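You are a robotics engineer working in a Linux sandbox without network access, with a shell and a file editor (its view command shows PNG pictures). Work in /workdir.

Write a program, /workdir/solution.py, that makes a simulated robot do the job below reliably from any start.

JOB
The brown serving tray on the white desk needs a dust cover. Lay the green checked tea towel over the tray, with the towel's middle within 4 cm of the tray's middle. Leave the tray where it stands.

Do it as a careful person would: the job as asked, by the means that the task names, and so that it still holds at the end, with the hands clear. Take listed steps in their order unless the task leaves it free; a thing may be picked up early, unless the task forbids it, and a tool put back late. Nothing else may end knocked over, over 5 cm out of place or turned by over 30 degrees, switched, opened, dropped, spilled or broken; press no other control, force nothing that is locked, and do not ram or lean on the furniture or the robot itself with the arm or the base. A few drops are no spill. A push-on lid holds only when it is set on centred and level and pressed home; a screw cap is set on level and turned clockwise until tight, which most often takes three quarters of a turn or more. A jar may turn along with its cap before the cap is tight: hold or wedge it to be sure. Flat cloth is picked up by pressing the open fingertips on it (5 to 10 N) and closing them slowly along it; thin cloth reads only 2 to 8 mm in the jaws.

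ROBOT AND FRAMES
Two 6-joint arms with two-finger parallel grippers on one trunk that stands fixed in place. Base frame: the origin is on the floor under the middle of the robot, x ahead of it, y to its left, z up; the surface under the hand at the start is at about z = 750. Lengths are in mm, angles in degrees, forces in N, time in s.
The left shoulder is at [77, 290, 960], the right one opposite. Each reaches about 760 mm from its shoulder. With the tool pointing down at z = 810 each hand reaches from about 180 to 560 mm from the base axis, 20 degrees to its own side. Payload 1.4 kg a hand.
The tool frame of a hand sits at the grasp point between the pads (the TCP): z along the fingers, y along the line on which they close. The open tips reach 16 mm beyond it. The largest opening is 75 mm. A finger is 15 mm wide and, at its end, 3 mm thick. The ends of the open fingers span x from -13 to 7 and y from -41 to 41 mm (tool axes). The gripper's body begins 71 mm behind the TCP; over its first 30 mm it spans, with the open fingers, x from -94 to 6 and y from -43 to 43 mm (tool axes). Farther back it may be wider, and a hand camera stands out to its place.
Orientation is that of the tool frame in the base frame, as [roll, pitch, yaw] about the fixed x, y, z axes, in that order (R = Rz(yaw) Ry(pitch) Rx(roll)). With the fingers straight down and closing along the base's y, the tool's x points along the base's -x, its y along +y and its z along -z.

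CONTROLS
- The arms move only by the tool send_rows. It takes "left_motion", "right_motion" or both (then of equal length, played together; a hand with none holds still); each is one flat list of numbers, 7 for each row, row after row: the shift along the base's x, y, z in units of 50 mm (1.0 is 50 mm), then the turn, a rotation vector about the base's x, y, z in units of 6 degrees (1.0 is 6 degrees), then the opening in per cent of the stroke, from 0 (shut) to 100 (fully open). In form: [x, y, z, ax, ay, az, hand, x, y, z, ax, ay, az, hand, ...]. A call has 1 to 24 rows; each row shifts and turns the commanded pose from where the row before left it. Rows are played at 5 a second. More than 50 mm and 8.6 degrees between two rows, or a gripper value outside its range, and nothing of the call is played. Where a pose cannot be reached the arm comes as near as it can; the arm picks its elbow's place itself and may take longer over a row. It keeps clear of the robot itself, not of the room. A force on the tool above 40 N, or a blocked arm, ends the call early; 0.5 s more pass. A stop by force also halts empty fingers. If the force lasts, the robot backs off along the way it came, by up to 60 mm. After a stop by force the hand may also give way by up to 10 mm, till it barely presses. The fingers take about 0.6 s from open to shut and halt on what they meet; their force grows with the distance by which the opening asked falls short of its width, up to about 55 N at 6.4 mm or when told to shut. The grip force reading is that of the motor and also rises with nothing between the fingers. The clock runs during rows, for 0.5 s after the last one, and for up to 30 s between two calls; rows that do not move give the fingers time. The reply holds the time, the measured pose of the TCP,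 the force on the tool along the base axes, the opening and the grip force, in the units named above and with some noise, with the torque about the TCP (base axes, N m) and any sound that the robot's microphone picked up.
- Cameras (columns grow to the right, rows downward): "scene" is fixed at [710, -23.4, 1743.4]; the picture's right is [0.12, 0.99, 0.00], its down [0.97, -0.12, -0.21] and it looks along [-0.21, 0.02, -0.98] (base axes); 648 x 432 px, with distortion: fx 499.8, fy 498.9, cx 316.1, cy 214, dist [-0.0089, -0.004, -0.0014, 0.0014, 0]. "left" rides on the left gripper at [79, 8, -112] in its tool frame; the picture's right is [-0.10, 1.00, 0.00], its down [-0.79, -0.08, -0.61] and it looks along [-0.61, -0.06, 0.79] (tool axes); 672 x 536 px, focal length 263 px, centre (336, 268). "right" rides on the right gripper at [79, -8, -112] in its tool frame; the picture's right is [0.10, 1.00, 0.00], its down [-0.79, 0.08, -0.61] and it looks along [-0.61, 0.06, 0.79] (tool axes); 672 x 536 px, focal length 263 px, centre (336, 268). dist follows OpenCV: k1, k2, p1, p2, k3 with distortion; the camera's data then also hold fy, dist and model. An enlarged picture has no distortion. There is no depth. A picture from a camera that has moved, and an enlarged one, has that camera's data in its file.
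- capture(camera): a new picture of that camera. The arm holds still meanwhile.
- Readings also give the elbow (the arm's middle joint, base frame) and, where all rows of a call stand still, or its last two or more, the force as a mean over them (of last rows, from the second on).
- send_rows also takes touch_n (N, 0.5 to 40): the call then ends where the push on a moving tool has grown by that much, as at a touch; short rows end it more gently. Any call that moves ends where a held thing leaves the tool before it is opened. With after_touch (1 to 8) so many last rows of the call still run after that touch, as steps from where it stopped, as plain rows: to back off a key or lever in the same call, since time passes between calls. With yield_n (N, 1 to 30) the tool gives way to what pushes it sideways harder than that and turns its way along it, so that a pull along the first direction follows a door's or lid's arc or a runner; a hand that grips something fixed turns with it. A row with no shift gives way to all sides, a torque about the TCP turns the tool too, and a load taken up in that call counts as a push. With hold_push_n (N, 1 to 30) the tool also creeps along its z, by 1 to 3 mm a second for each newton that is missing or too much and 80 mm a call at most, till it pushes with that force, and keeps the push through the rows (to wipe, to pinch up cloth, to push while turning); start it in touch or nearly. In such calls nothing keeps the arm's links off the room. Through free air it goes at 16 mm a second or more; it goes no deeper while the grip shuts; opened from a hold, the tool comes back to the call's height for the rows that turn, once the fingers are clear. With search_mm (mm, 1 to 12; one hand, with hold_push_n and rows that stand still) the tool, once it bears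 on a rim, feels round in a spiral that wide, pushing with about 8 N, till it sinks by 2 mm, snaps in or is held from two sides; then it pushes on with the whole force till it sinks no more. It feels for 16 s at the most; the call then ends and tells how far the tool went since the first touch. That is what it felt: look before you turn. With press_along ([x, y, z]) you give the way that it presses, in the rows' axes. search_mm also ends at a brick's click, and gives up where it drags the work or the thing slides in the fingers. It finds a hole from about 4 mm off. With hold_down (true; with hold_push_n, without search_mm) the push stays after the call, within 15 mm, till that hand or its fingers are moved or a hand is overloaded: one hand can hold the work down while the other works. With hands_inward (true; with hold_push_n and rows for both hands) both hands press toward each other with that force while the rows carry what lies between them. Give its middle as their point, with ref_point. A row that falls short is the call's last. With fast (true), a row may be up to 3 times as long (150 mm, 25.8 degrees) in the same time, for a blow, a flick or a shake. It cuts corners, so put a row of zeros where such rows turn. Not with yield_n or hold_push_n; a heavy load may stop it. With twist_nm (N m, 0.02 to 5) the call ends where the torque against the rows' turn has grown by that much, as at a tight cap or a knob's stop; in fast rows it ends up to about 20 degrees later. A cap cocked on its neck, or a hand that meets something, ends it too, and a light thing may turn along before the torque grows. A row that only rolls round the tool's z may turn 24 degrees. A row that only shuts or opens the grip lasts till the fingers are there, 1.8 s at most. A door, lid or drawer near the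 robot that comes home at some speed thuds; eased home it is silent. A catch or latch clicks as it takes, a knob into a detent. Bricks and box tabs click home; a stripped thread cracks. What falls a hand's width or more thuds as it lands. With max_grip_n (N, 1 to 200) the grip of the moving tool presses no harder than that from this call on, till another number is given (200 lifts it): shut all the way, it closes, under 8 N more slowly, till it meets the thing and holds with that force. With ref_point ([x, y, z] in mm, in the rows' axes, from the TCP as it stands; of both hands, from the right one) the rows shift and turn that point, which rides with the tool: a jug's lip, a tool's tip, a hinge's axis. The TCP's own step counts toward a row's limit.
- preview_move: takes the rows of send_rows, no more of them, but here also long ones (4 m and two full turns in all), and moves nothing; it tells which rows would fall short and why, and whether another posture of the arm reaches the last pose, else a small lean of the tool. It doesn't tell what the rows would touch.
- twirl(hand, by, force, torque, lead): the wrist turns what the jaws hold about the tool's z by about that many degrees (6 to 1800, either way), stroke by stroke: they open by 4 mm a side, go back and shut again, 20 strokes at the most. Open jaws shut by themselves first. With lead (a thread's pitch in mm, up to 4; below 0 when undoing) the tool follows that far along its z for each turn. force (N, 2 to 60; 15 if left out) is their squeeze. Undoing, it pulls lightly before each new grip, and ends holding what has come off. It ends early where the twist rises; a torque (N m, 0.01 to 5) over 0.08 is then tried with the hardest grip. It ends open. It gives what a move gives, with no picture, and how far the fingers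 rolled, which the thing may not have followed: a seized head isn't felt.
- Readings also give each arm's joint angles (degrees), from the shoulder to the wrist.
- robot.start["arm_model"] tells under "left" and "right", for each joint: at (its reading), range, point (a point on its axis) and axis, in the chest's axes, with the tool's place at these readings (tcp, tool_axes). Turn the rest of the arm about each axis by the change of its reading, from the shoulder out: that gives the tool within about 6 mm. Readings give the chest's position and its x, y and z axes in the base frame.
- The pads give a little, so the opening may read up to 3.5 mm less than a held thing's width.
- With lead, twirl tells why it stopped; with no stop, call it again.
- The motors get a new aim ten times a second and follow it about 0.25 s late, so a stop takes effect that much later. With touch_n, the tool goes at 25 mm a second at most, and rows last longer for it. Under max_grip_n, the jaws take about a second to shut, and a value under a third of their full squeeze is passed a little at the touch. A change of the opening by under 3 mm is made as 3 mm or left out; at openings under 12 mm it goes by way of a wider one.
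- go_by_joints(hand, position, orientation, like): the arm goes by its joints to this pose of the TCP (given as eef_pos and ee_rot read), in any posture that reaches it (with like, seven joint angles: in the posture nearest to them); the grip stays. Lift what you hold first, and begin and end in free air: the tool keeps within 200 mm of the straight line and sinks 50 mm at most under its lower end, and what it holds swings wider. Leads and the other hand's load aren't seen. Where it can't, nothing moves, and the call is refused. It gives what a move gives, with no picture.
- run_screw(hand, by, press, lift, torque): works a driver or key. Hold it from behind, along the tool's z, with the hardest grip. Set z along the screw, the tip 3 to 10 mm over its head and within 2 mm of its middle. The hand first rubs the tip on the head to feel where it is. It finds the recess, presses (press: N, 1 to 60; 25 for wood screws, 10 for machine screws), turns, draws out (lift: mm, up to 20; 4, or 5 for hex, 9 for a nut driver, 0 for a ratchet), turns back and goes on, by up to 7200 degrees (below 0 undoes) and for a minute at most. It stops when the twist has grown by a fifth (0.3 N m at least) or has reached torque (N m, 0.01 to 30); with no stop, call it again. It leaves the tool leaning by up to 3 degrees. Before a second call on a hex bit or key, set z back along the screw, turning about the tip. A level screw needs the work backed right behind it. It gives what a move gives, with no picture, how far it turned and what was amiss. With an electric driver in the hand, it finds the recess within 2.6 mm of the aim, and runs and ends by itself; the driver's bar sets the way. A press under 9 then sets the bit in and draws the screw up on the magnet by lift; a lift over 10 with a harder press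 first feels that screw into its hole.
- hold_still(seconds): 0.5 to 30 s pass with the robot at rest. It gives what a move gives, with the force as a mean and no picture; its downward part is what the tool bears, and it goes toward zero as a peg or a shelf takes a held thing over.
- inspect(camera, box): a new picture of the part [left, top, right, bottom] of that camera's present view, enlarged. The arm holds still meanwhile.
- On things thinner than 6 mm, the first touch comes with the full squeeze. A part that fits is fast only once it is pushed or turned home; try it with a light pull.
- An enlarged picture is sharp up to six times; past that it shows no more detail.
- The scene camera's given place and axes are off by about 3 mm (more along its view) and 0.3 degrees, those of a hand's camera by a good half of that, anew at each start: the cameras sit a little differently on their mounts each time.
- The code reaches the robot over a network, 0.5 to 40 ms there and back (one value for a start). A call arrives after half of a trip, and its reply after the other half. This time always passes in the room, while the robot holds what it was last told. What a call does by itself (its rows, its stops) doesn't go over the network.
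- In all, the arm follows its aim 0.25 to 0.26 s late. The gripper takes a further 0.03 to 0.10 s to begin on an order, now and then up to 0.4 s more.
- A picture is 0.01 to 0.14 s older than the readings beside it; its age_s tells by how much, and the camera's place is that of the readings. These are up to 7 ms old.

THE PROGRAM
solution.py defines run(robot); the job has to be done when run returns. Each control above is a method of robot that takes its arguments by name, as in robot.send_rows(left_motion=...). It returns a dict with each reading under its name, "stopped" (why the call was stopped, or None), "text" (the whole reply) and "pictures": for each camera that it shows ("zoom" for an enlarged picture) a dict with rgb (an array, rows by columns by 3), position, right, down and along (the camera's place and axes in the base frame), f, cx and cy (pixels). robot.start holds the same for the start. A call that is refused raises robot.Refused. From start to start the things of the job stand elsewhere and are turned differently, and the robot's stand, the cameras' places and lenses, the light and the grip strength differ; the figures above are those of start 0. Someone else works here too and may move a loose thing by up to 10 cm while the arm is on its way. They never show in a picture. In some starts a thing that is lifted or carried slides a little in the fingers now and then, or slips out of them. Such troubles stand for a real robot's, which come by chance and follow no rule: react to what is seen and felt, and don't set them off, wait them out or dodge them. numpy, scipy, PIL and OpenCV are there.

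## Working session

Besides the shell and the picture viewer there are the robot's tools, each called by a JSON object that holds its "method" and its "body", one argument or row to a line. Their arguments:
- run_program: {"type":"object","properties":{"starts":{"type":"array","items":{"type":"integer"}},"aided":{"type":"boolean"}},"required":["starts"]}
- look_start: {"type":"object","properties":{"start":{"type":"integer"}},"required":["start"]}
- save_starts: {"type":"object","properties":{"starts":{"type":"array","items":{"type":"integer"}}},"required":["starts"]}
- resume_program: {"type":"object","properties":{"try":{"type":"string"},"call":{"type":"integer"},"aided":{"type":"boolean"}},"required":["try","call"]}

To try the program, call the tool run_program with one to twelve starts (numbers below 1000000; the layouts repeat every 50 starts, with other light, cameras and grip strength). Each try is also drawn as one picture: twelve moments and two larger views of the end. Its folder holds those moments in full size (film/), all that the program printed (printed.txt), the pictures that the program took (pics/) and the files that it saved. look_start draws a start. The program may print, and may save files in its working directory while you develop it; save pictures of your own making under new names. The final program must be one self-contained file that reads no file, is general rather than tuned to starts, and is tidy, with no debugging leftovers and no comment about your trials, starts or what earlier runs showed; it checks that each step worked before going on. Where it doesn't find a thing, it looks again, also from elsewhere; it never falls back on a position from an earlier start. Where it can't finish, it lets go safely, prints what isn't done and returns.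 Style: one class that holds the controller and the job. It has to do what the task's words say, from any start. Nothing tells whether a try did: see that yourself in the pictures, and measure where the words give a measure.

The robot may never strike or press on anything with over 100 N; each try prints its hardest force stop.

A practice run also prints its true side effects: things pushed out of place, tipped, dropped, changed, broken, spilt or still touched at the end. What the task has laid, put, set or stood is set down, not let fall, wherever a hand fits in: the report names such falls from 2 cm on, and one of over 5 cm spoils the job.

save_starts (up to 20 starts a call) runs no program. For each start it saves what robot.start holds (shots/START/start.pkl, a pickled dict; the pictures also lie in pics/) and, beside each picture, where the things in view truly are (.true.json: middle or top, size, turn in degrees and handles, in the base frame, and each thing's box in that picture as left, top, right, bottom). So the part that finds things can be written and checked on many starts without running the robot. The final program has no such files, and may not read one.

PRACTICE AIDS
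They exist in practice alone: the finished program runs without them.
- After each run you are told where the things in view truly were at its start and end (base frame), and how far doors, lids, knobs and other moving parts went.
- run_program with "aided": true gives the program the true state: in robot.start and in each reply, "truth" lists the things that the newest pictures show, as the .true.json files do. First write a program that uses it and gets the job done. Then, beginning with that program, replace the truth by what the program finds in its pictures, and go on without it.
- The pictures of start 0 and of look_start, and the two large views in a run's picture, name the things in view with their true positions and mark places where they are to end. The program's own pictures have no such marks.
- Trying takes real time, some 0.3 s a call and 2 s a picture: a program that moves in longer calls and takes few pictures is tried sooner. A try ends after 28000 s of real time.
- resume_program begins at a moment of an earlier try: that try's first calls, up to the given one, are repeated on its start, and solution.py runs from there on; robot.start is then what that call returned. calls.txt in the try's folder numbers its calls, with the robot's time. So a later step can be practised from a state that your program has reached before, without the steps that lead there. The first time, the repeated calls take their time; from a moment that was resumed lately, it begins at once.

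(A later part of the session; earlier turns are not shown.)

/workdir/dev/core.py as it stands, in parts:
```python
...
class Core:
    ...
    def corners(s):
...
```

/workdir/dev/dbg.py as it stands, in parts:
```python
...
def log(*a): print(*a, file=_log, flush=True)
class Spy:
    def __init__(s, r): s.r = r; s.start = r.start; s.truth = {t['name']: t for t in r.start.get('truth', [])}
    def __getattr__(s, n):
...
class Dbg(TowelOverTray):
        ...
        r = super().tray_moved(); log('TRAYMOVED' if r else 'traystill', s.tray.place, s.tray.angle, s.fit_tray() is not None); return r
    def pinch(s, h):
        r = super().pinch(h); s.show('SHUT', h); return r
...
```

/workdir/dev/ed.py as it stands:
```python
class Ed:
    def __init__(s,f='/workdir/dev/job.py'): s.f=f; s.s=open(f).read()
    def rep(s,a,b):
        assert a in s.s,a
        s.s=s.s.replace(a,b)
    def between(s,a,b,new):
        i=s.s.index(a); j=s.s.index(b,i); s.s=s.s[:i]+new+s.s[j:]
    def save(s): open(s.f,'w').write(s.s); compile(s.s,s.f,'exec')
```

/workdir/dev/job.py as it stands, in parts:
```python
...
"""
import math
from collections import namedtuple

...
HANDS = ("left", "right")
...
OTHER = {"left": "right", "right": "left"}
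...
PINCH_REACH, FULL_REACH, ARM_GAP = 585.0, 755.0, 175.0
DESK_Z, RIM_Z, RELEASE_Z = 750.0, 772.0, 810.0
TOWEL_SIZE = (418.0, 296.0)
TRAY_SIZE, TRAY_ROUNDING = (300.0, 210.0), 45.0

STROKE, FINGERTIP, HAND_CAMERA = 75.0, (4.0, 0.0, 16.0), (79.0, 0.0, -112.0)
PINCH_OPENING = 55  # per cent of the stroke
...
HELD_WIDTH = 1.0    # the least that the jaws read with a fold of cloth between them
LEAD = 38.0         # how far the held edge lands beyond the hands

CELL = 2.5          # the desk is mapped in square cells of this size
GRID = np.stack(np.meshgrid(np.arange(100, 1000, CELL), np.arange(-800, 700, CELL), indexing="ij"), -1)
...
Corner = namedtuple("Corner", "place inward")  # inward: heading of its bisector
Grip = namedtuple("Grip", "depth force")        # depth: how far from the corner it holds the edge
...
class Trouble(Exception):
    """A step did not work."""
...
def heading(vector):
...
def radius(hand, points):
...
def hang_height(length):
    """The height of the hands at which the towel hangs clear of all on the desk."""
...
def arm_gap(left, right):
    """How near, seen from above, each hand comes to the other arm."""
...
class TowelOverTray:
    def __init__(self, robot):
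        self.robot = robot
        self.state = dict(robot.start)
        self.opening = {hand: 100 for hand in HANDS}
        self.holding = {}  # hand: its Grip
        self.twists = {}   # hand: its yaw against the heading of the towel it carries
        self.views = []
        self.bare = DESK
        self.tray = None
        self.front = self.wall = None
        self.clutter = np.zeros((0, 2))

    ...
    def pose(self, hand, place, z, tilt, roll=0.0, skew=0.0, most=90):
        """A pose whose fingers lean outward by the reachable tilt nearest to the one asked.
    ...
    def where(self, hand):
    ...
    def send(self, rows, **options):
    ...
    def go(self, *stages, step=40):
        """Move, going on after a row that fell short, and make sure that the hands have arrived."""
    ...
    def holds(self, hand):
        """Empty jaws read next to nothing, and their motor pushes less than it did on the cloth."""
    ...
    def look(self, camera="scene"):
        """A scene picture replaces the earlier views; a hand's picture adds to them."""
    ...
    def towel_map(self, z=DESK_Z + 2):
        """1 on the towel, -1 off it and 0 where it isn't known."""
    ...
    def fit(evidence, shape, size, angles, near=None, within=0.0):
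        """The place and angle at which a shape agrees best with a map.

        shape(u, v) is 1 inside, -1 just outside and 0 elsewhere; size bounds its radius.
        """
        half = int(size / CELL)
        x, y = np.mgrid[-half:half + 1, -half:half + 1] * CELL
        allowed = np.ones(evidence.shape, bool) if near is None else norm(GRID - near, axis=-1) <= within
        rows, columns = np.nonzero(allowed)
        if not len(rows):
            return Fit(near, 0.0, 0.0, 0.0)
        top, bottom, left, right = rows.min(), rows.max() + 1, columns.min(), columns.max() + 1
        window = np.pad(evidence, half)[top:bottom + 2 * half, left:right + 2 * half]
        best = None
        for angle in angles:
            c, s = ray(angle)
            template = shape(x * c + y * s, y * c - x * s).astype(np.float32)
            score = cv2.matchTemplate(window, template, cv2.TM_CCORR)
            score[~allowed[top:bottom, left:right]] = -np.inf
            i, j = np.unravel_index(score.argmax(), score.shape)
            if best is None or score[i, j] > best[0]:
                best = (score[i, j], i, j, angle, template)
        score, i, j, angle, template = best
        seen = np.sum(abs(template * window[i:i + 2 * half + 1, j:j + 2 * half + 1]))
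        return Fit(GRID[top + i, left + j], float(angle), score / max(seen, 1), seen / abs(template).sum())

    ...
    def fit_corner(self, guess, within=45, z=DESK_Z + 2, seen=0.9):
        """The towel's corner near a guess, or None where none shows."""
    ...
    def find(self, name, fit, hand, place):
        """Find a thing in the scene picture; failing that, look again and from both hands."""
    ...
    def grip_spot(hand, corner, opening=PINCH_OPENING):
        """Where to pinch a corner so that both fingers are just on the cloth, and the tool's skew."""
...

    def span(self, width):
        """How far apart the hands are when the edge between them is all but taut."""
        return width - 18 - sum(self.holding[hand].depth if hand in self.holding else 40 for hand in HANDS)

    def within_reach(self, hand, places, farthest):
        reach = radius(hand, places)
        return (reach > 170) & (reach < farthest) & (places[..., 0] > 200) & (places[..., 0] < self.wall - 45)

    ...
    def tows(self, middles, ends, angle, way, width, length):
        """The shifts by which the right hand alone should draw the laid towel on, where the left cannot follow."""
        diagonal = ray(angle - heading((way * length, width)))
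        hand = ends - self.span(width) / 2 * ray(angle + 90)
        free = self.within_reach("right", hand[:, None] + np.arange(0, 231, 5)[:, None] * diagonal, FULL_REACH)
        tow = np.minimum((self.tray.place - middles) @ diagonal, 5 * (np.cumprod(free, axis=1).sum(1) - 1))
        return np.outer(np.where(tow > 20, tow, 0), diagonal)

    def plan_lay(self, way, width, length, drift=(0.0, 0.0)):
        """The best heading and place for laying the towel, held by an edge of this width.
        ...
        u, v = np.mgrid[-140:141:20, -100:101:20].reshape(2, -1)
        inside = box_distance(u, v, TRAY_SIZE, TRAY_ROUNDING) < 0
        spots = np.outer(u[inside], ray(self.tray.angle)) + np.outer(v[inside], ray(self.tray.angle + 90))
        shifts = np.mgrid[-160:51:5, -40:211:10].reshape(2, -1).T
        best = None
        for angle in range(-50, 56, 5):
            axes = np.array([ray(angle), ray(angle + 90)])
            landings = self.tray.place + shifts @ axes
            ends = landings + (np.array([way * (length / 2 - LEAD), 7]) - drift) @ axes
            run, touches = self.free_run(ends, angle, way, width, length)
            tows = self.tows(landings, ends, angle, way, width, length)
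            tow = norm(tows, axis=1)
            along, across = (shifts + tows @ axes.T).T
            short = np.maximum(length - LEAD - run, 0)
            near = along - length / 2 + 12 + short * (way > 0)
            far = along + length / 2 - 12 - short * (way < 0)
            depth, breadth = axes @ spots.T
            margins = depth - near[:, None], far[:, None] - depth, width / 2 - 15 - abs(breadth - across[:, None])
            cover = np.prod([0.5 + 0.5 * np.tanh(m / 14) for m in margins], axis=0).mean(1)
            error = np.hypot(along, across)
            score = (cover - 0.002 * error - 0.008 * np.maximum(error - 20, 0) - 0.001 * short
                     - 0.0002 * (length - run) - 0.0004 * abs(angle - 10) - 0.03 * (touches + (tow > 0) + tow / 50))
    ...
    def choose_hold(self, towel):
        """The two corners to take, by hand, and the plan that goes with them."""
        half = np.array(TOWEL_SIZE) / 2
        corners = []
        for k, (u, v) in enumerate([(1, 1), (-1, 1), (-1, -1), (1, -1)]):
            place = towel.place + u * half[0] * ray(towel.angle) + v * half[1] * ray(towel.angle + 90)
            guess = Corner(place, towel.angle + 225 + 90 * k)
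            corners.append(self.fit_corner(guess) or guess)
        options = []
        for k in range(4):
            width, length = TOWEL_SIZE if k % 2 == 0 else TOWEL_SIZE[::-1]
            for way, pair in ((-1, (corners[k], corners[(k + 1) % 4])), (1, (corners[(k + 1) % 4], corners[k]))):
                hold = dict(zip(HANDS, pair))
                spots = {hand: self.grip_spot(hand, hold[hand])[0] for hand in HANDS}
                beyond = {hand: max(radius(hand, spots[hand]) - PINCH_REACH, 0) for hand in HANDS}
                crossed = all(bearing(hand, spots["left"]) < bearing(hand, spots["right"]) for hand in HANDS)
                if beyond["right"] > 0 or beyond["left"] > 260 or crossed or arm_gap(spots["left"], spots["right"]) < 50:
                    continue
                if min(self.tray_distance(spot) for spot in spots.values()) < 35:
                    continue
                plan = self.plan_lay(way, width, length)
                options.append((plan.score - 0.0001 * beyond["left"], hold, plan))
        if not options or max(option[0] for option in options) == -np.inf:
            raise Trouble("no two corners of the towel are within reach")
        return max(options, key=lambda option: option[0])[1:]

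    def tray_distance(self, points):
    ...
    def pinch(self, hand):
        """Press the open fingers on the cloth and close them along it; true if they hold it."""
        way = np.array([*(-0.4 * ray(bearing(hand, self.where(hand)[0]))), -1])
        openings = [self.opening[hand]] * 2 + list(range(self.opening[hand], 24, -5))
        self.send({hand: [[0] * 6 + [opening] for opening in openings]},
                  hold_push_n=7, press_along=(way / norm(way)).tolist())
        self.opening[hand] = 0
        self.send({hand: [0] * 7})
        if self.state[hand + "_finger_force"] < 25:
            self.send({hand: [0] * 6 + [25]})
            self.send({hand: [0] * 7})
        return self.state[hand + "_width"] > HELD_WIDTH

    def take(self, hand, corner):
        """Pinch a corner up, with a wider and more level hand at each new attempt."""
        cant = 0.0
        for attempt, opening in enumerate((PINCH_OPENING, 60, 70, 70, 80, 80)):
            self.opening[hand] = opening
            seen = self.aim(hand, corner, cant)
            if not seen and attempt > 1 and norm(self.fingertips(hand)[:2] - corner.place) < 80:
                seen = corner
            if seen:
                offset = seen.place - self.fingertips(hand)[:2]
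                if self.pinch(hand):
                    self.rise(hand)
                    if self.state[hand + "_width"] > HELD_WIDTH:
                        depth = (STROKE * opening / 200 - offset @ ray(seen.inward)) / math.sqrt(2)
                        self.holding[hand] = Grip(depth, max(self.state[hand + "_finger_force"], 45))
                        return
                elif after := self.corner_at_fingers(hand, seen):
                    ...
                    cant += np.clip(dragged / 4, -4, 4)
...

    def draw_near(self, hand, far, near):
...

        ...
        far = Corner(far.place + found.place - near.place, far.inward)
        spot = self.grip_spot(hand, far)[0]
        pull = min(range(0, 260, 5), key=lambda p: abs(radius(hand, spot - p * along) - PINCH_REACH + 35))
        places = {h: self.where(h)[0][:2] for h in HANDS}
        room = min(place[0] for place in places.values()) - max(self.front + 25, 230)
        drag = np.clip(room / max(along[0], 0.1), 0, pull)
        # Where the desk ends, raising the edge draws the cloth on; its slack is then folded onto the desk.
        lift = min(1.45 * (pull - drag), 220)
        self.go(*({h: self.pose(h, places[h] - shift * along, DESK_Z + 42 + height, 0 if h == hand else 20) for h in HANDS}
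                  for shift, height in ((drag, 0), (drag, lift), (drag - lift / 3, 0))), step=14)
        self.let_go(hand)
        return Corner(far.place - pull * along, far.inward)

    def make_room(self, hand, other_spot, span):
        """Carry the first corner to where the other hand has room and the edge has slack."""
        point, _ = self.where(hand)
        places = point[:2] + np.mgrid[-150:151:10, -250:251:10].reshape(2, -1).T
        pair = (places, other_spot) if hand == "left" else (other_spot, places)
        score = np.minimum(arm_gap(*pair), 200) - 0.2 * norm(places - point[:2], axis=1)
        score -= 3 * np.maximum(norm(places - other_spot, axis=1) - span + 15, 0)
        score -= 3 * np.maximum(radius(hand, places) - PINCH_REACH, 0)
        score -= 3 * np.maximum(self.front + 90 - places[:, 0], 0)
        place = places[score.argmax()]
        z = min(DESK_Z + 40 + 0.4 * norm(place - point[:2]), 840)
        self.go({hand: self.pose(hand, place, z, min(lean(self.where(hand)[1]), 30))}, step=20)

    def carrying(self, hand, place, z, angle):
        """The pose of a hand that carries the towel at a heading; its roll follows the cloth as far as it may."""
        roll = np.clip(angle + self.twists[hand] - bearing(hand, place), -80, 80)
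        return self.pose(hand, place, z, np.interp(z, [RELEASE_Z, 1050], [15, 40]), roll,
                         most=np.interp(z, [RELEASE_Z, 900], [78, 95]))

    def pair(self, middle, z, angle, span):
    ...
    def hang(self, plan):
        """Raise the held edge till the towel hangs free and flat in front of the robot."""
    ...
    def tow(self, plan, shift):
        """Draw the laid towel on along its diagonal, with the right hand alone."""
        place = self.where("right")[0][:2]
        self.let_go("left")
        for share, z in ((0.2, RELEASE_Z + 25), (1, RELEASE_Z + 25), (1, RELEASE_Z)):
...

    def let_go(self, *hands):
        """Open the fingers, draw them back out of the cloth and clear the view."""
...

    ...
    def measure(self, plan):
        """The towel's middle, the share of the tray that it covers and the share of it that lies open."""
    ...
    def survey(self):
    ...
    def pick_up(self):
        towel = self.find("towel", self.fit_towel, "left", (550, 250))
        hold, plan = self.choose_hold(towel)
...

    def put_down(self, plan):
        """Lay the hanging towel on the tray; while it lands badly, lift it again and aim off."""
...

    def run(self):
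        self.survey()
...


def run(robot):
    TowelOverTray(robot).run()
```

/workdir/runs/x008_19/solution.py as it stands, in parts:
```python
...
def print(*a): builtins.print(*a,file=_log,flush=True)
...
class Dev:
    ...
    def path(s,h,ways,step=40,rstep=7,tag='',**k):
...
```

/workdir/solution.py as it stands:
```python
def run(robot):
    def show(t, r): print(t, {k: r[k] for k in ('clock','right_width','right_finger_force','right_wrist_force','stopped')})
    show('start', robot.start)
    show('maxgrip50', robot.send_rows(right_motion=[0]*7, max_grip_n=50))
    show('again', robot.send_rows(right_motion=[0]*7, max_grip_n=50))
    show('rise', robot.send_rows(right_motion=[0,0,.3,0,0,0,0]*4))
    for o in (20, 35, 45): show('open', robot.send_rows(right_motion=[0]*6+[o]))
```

```bash
cd /workdir && cat > dev/p5.py <<'E'
import sys; sys.path.insert(0,'dev')
from ed import Ed
e=Ed()
e.rep("LEAD = 38.0         # how far the held edge lands beyond the hands\n","GRIP_DEPTH = 38.0   # how far from a corner a pinch usually holds the edge\nTOW_LEAD = 10.0     # how much farther than the hand a towed towel gets, as its slack comes out\n")
e.rep("TRAY_SIZE, TRAY_ROUNDING = (300.0, 210.0), 45.0\n","TRAY_SIZE, TRAY_ROUNDING = (300.0, 210.0), 45.0\nMOST_ERROR, LEAST_COVER = 40.0, 0.85\n")
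e.between("    def span(self, width):","    def within_reach(",'''    def depth(self):
        """How far, on average, the hands hold the edge from its corners."""
        return np.mean([self.holding[hand].depth if hand in self.holding else GRIP_DEPTH for hand in HANDS])

    def span(self, width):
        """How far apart the hands are when the edge between them is all but taut."""
        return width - 18 - 2 * self.depth()

''')
e.rep('''        free = self.within_reach("right", hand[:, None] + np.arange(0, 231, 5)[:, None] * diagonal, FULL_REACH)
        tow = np.minimum((self.tray.place - middles) @ diagonal, 5 * (np.cumprod(free, axis=1).sum(1) - 1))
        return np.outer(np.where(tow > 20, tow, 0), diagonal)''','''        free = self.within_reach("right", hand[:, None] + np.arange(0, 231, 5)[:, None] * diagonal, FULL_REACH)
        tow = np.minimum((self.tray.place - middles) @ diagonal, 5 * (np.cumprod(free, axis=1).sum(1) - 1) + TOW_LEAD)
        return np.outer(np.where(tow > 25, tow, 0), diagonal)''')
e.rep('''        best = None
        for angle in range(-50, 56, 5):''','''        lead = self.depth() + 8  # how far the held edge lands beyond the hands
        best = None
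        for angle in range(-50, 56, 5):''')
e.rep("way * (length / 2 - LEAD), 7]","way * (length / 2 - lead), 7]")
e.rep("length - LEAD - run, 0","length - self.depth() - run, 0")
e.rep('''        place = self.where("right")[0][:2]
        self.let_go("left")''','''        place, shift = self.where("right")[0][:2], shift * (1 - TOW_LEAD / norm(shift))
        self.let_go("left")''')
e.rep("range(self.opening[hand], 24, -5)","range(self.opening[hand], 19, -5)")
e.between("        self.send({hand: [0] * 7})\n        if self.state",'        return self.state[hand + "_width"] > HELD_WIDTH\n\n    def take','''        self.send({hand: [0] * 7}, max_grip_n=50)
''')
e.rep('''            self.opening[hand] = opening
            seen =''','''            if radius(hand, self.grip_spot(hand, corner)[0]) > PINCH_REACH + 45:
                raise Trouble("a corner of the towel is out of reach")
            self.opening[hand] = opening
            seen =''')
e.rep('''Grip(depth, max(self.state[hand + "_finger_force"], 45))''','''Grip(depth, max(self.state[hand + "_finger_force"], 48))''')
e.between("        spot = self.grip_spot(hand, far)[0]\n        pull","    def carrying(",'''        places = {h: self.where(h)[0][:2] for h in HANDS}
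        # The towel goes to the far hand's side as well, as far as the other hand can follow.
        aside = max((s for s in range(0, 71, 10) if radius(OTHER[hand], places[OTHER[hand]] + s * across) < 550), default=0)
        spot = self.grip_spot(hand, far)[0] + aside / 2 * across
        pull = min(range(0, 260, 5), key=lambda p: abs(radius(hand, spot - p * along) - PINCH_REACH + 40))
        room = min(place[0] for place in places.values()) - max(self.front + 25, 230)
        drag = np.clip(room / max(along[0], 0.1), 0, pull)
        # Where the desk ends, raising the edge draws the cloth on; its slack is then folded onto the desk.
        lift = min(1.45 * (pull - drag), 220)
        self.go(*({h: self.pose(h, places[h] + aside * across - back * along, DESK_Z + 42 + up, 0 if h == hand else 20)
                   for h in HANDS} for back, up in ((drag, 0), (drag, lift), (drag - lift / 3, 0))), step=14)
        self.let_go(hand)
        return Corner(far.place + aside / 2 * across - pull * along, far.inward)

    def make_room(self, hand, other_spot, span):
        """Carry the first corner to where the other hand has room and the edge has slack."""
        point, _ = self.where(hand)
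        places = point[:2] + np.mgrid[-150:151:10, -250:251:10].reshape(2, -1).T
        gaps = arm_gap(*((places, other_spot) if hand == "left" else (other_spot, places)))
        score = np.minimum(gaps, 120) - 0.2 * norm(places - point[:2], axis=1)
        score -= 3 * np.maximum(norm(places - other_spot, axis=1) - span + 15, 0)
        score -= 3 * np.maximum(radius(hand, places) - PINCH_REACH, 0)
        score -= 3 * np.maximum(self.front + 80 - places[:, 0], 0)
        best = score.argmax()
        z = min(DESK_Z + 45 + 0.4 * norm(places[best] - point[:2]), 840)
        # Leaning the fingers takes the wrist back, out of the other arm's way.
        self.go({hand: self.pose(hand, places[best], z, np.interp(gaps[best], [140, 200], [48, 20]))}, step=20)

''')
e.rep("        self.twists = {}   # hand: its yaw","        self.twists = {hand: 0.0 for hand in HANDS}  # hand: its yaw")
e.rep("if not options or max(option[0] for option in options) == -np.inf:","if max((option[0] for option in options), default=0) < 0.3:")
e.rep('''    def let_go(self, *hands):''','''    def trail(self):
        """Lift the towel by the one corner that is held and lay it out along the desk, toward that hand's side."""
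        (hand,) = self.holding
        start, end = (np.array([self.front + 170, y]) for y in {"left": (-60, 400), "right": (220, -240)}[hand])
        here, low, high = self.where(hand)[0][:2], RELEASE_Z - 10, hang_height(norm(TOWEL_SIZE) - 70)
        track = [(here + 0.3 * (start - here), high), (start, high)]
        track += [(start + s * (end - start), low + c * (high - low)) for c, s in map(ray, np.linspace(0, 90, 10))]
        self.go(*({hand: self.carrying(hand, place, z, 0)} for place, z in track), step=20)

    def let_go(self, *hands):''')
e.between("    def run(self):","\n\ndef run(robot)",'''    def regain(self):
        """With one corner left in hand, lay the towel out and take a corner next to that one."""
        (hand,) = self.holding
        self.trail()
        self.look()
        cloth = GRID[self.towel_map() > 0].astype(np.float32)
        if len(cloth) < 100:
            raise Trouble("the towel does not show")
        options = []
        for tip in cv2.approxPolyDP(cv2.convexHull(cloth), 10, True)[:, 0]:
            corner = self.fit_corner(Corner(tip, heading(cloth.mean(0) - tip)), 20)
            if corner and self.tray_distance(corner.place) > 25 and radius(OTHER[hand], corner.place) < PINCH_REACH + 40:
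                for width, length in (TOWEL_SIZE, TOWEL_SIZE[::-1]):
                    doubt = abs(norm(corner.place - self.where(hand)[0][:2]) - width + 60)
                    if doubt < 55:
                        plan = max((self.plan_lay(way, width, length) for way in (1, -1)), key=lambda p: p.score)
                        options.append((plan.score - 0.002 * doubt, corner, plan))
        if not options:
            raise Trouble("no second corner of the towel lies free")
        _, corner, plan = max(options, key=lambda option: option[0])
        self.take(OTHER[hand], corner)
        return plan

    def cover_tray(self):
        """One go at the job, from a flat towel or from one that hangs by a corner."""
        if self.tray is None:
            self.survey()
        plan = self.regain() if self.holding else self.pick_up()
        self.hang(plan)
        middle, cover, _ = self.measure(self.put_down(plan))
        error = norm(middle - self.tray.place)
        report = f"the towel's middle is {error:.0f} mm from the tray's and {cover:.0%} of the tray is covered"
        if error > MOST_ERROR or cover < LEAST_COVER:
            raise Trouble(report)
        return report

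    def free_hands(self):
        """After a mishap, keep one corner at most and take the other hand away."""
        kept = [hand for hand in self.holding if self.holds(hand)][-1:]
        self.let_go(*(hand for hand in HANDS if hand not in kept))

    def run(self):
        mishaps = (Trouble, self.robot.Refused)
        for _ in range(4):
            try:
                print(f"Done: {self.cover_tray()}.")
                return
            except mishaps as mishap:
                print(f"Setback: {mishap}.")
                self.free_hands()
        if self.holding:
            with contextlib.suppress(*mishaps):
                self.trail()
            self.let_go(*self.holding)
        print("Not done: the towel does not lie over the tray as asked.")
''')
e.rep("import math\n","import contextlib\nimport math\n")
e.rep('''        towel = self.find("towel"''','''        towel = self.find("towel"''')
e.save()
d=Ed('/workdir/dev/dbg.py')
d.rep("s.start = r.start;","s.start = r.start; s.Refused = r.Refused;")
d.rep("if k:\n","if 'hold_push_n' in k:\n")
d.rep("    def pinch(s, h):","    def free_hands(s):\n        log('TROUBLE', sys.exc_info()[1]); super().free_hands()\n    def pinch(s, h):")
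d.save()
E
python3 dev/p5.py; cat dev/job.py dev/dbg.py > solution.py; python3 dev/t_plan.py | grep -oE "[0-9]+ \[[^|]*S -1[^|]*|^7 .*|\| 7 .*"
```

```text
5 [ 407. -136.] 42 S -1 n 30 sc 0.99 off [0. 0.] run 455 0
| 7 [ 766. -185.] -81 L 1 n -10 sc 0.74 off [-22.  -3.] run 335 205
11 [ 415. -185.] -16 S -1 n 0 sc 0.98 off [0. 0.] run 390 0
13 [ 439. -135.] 21 S -1 n 15 sc 1.00 off [0. 0.] run 450 0
16 [ 375. -230.] -11 S -1 n 10 sc 0.98 off [5. 1.] run 455 0 
25 [477. -95.] 16 S -1 n 10 sc 1.00 off [0. 0.] run 410 0
39 [ 498. -202.] -3 S -1 n 20 sc 0.96 off [0. 0.] run 390 0
42 [ 477. -237.] 20 S -1 n 15 sc 0.96 off [0. 0.] run 360 0 
49 [ 374. -196.] 40 S -1 n 10 sc 0.94 off [10.  2.] run 455 0
```

{"method": "run_program", "body": {
  "starts": [302,304,305,310,316,320,322,323,324,357,395,398]
}}

```text
start 302: the program ran to its end; ended at 181 s after 106 calls; force stops 0; side effects: none; picture: runs/036_start302/film.png
truly, at the start (base frame, mm): tea towel middle [500.0, 221.0, 751.0], its own corners [[287.0, 357.0, 752.0], [300.0, 62.0, 751.0], [716.0, 85.0, 754.0], [698.0, 382.0, 752.0]], 99% lying open; tray top [542.0, -125.0, 754.0], turned -49.0 degrees; serving tray middle [542.0, -125.0, 761.0], turned -49.0 degrees; sponge middle [400.0, -405.0, 766.0]
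truly, at the end (base frame, mm): tea towel middle [536.0, -128.0, 761.0], its own corners [[565.0, -373.0, 752.0], [763.0, -198.0, 751.0], [532.0, 102.0, 751.0], [297.0, -60.0, 752.0]], 86% lying open; tray top [542.0, -125.0, 754.0], turned -49.0 degrees; sponge middle [400.0, -405.0, 766.0]
Done: the towel's middle is 12 mm from the tray's and 100% of the tray is covered.

start 304: the program ran to its end; ended at 84 s after 51 calls; force stops 0; side effects: none; picture: runs/036_start304/film.png
truly, at the start (base frame, mm): tea towel middle [500.0, 221.0, 751.0], its own corners [[287.0, 357.0, 752.0], [300.0, 62.0, 751.0], [716.0, 85.0, 754.0], [698.0, 382.0, 752.0]], 99% lying open; tray top [404.0, -186.0, 754.0], turned -106.0 degrees; serving tray middle [404.0, -186.0, 761.0], turned -106.0 degrees; sponge middle [400.0, -432.0, 766.0]
truly, at the end (base frame, mm): tea towel middle [393.0, -176.0, 761.0], its own corners [[322.0, -298.0, 751.0], [523.0, -372.0, 751.0], [531.0, 25.0, 755.0], [246.0, 23.0, 751.0]], 84% lying open; tray top [404.0, -186.0, 754.0], turned -106.0 degrees; sponge middle [400.0, -432.0, 766.0]; serving tray middle [404.0, -186.0, 761.0], turned -106.0 degrees
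Done: the towel's middle is 22 mm from the tray's and 100% of the tray is covered.

start 305: the program ran to its end; ended at 79 s after 45 calls; force stops 0; side effects: none; picture: runs/036_start305/film.png
truly, at the start (base frame, mm): tea towel middle [500.0, 221.0, 751.0], its own corners [[287.0, 357.0, 752.0], [300.0, 62.0, 751.0], [716.0, 85.0, 754.0], [698.0, 382.0, 752.0]], 99% lying open; tray top [407.0, -136.0, 754.0], turned -138.0 degrees; serving tray middle [407.0, -136.0, 761.0], turned -138.0 degrees
truly, at the end (base frame, mm): tea towel middle [408.0, -133.0, 761.0], its own corners [[187.0, -89.0, 712.0], [278.0, -330.0, 754.0], [647.0, -195.0, 755.0], [538.0, 77.0, 752.0]], 89% lying open; tray top [407.0, -136.0, 754.0], turned -138.0 degrees; sponge middle [284.0, -500.0, 766.0]; serving tray middle [407.0, -136.0, 761.0], turned -138.0 degrees
Done: the towel's middle is 8 mm from the tray's and 100% of the tray is covered.

start 310: the program ran to its end; ended at 129 s after 72 calls; force stops 0; side effects: none; picture: runs/036_start310/film.png
truly, at the start (base frame, mm): tea towel middle [500.0, 171.0, 751.0], its own corners [[287.0, 307.0, 752.0], [300.0, 12.0, 751.0], [716.0, 35.0, 754.0], [698.0, 332.0, 752.0]], 99% lying open; tray top [497.0, -380.0, 754.0], turned -167.0 degrees; serving tray middle [497.0, -380.0, 761.0], turned -167.0 degrees; sponge middle [400.0, -587.0, 766.0]
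truly, at the end (base frame, mm): tea towel middle [496.0, -364.0, 760.0], its own corners [[353.0, -465.0, 756.0], [604.0, -576.0, 764.0], [674.0, -192.0, 756.0], [382.0, -147.0, 754.0]], 89% lying open; tray top [497.0, -380.0, 754.0], turned -167.0 degrees; sponge middle [400.0, -587.0, 766.0]; serving tray middle [497.0, -380.0, 761.0], turned -167.0 degrees
Done: the towel's middle is 24 mm from the tray's and 97% of the tray is covered.

start 316: the program ran to its end; ended at 129 s after 76 calls; force stops 0; side effects: none; picture: runs/036_start316/film.png
truly, at the start (base frame, mm): tea towel middle [500.0, 171.0, 751.0], its own corners [[287.0, 307.0, 752.0], [300.0, 12.0, 751.0], [716.0, 35.0, 754.0], [698.0, 332.0, 752.0]], 99% lying open; tray top [375.0, -230.0, 754.0], turned 169.0 degrees; serving tray middle [375.0, -230.0, 761.0], turned 169.0 degrees; sponge middle [400.0, -436.0, 766.0]
truly, at the end (base frame, mm): tea towel middle [380.0, -232.0, 762.0], its own corners [[188.0, -129.0, 725.0], [195.0, -363.0, 754.0], [582.0, -375.0, 755.0], [572.0, -80.0, 752.0]], 84% lying open; tray top [375.0, -230.0, 754.0], turned 169.0 degrees; sponge middle [400.0, -436.0, 766.0]; serving tray middle [375.0, -230.0, 761.0], turned 169.0 degrees
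Done: the towel's middle is 5 mm from the tray's and 100% of the tray is covered.

start 320: the program ran to its end; ended at 105 s after 62 calls; force stops 0; side effects: none; picture: runs/036_start320/film.png
truly, at the start (base frame, mm): tea towel middle [500.0, 221.0, 751.0], its own corners [[287.0, 357.0, 752.0], [300.0, 62.0, 751.0], [716.0, 85.0, 754.0], [698.0, 382.0, 752.0]], 99% lying open; tray top [445.0, -400.0, 754.0], turned 175.0 degrees; serving tray middle [445.0, -400.0, 761.0], turned 175.0 degrees
truly, at the end (base frame, mm): tea towel middle [451.0, -391.0, 760.0], its own corners [[340.0, -588.0, 752.0], [561.0, -582.0, 751.0], [596.0, -199.0, 761.0], [300.0, -199.0, 752.0]], 84% lying open; tray top [445.0, -400.0, 754.0], turned 175.0 degrees; serving tray middle [445.0, -400.0, 761.0], turned 175.0 degrees; sponge middle [400.0, -619.0, 766.0]
Done: the towel's middle is 24 mm from the tray's and 99% of the tray is covered.

start 322: the program ran to its end; ended at 115 s after 69 calls; force stops 0; side effects: none; picture: runs/036_start322/film.png
truly, at the start (base frame, mm): tea towel middle [550.0, 171.0, 751.0], its own corners [[337.0, 307.0, 752.0], [350.0, 12.0, 751.0], [766.0, 35.0, 754.0], [748.0, 332.0, 752.0]], 99% lying open; tray top [522.0, -255.0, 754.0], turned -78.0 degrees; serving tray middle [522.0, -255.0, 761.0], turned -78.0 degrees
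truly, at the end (base frame, mm): tea towel middle [517.0, -258.0, 761.0], its own corners [[435.0, -486.0, 755.0], [679.0, -430.0, 751.0], [607.0, -41.0, 753.0], [341.0, -85.0, 752.0]], 84% lying open; tray top [522.0, -255.0, 754.0], turned -78.0 degrees; sponge middle [450.0, -595.0, 766.0]; serving tray middle [522.0, -255.0, 761.0], turned -78.0 degrees
Done: the towel's middle is 3 mm from the tray's and 100% of the tray is covered.

start 323: the program ran to its end; ended at 163 s after 101 calls; force stops 0; side effects: none; picture: runs/036_start323/film.png
truly, at the start (base frame, mm): tea towel middle [550.0, 271.0, 751.0], its own corners [[337.0, 407.0, 752.0], [350.0, 112.0, 751.0], [766.0, 135.0, 754.0], [748.0, 432.0, 752.0]], 99% lying open; tray top [714.0, -136.0, 754.0], turned 61.0 degrees; sponge middle [518.0, -450.0, 766.0]
truly, at the end (base frame, mm): tea towel middle [716.0, -160.0, 762.0], its own corners [[612.0, -258.0, 751.0], [813.0, -341.0, 751.0], [857.0, 31.0, 753.0], [575.0, 32.0, 752.0]], 79% lying open; tray top [714.0, -136.0, 754.0], turned 61.0 degrees; sponge middle [518.0, -450.0, 766.0]
Done: the towel's middle is 10 mm from the tray's and 100% of the tray is covered.

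start 324: the program ran to its end; ended at 226 s after 115 calls; force stops 0; side effects: none; picture: runs/036_start324/film.png
truly, at the start (base frame, mm): tea towel middle [550.0, 221.0, 751.0], its own corners [[337.0, 357.0, 752.0], [350.0, 62.0, 751.0], [766.0, 85.0, 754.0], [748.0, 382.0, 752.0]], 99% lying open; tray top [617.0, -470.0, 754.0], turned -92.0 degrees
truly, at the end (base frame, mm): tea towel middle [605.0, -443.0, 765.0], its own corners [[451.0, -584.0, 752.0], [690.0, -660.0, 751.0], [523.0, -327.0, 758.0], [588.0, -213.0, 752.0]], 58% lying open; tray top [617.0, -470.0, 754.0], turned -92.0 degrees; sponge middle [451.0, -638.0, 766.0]
Setback: the towel slipped out of the fingers.
Setback: the towel's middle is 14 mm from the tray's and 85% of the tray is covered.
Setback: no two corners of the towel are within reach.
Setback: no two corners of the towel are within reach.
Not done: the towel does not lie over the tray as asked.

start 357: the program ran to its end; ended at 105 s after 63 calls; force stops 0; side effects: none; picture: runs/036_start357/film.png
truly, at the start (base frame, mm): tea towel middle [600.0, 171.0, 751.0], its own corners [[387.0, 307.0, 752.0], [400.0, 12.0, 751.0], [816.0, 35.0, 754.0], [798.0, 331.0, 752.0]], 99% lying open; tray top [766.0, -185.0, 754.0], turned -81.0 degrees
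truly, at the end (base frame, mm): tea towel middle [748.0, -175.0, 761.0], its own corners [[599.0, -366.0, 755.0], [827.0, -374.0, 751.0], [904.0, -4.0, 769.0], [632.0, 44.0, 752.0]], 86% lying open; tray top [766.0, -185.0, 754.0], turned -81.0 degrees; sponge middle [577.0, -550.0, 766.0]
Done: the towel's middle is 24 mm from the tray's and 99% of the tray is covered.

start 395: the program ran to its end; ended at 149 s after 86 calls; force stops 0; side effects: none; picture: runs/036_start395/film.png
truly, at the start (base frame, mm): tea towel middle [600.0, 221.0, 751.0], its own corners [[387.0, 357.0, 752.0], [400.0, 62.0, 751.0], [816.0, 85.0, 754.0], [798.0, 381.0, 752.0]], 99% lying open; tray top [591.0, -275.0, 754.0], turned 158.0 degrees; serving tray middle [591.0, -275.0, 761.0], turned 158.0 degrees; sponge middle [392.0, -500.0, 766.0]
truly, at the end (base frame, mm): tea towel middle [581.0, -294.0, 761.0], its own corners [[585.0, -533.0, 752.0], [785.0, -397.0, 751.0], [610.0, -57.0, 757.0], [357.0, -195.0, 752.0]], 86% lying open; tray top [591.0, -275.0, 754.0], turned 158.0 degrees; sponge middle [392.0, -500.0, 766.0]
Done: the towel's middle is 17 mm from the tray's and 97% of the tray is covered.

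start 398: the program ran to its end; ended at 102 s after 59 calls; force stops 0; side effects: none; picture: runs/036_start398/film.png
truly, at the start (base frame, mm): tea towel middle [600.0, 171.0, 751.0], its own corners [[387.0, 307.0, 752.0], [400.0, 12.0, 751.0], [816.0, 35.0, 754.0], [798.0, 331.0, 752.0]], 99% lying open; tray top [707.0, -243.0, 754.0], turned 108.0 degrees; serving tray middle [707.0, -243.0, 761.0], turned 108.0 degrees
truly, at the end (base frame, mm): tea towel middle [706.0, -247.0, 761.0], its own corners [[597.0, -467.0, 753.0], [861.0, -418.0, 751.0], [831.0, -34.0, 754.0], [541.0, -62.0, 751.0]], 88% lying open; tray top [707.0, -243.0, 754.0], turned 108.0 degrees; sponge middle [537.0, -550.0, 766.0]
Done: the towel's middle is 5 mm from the tray's and 100% of the tray is covered.
```

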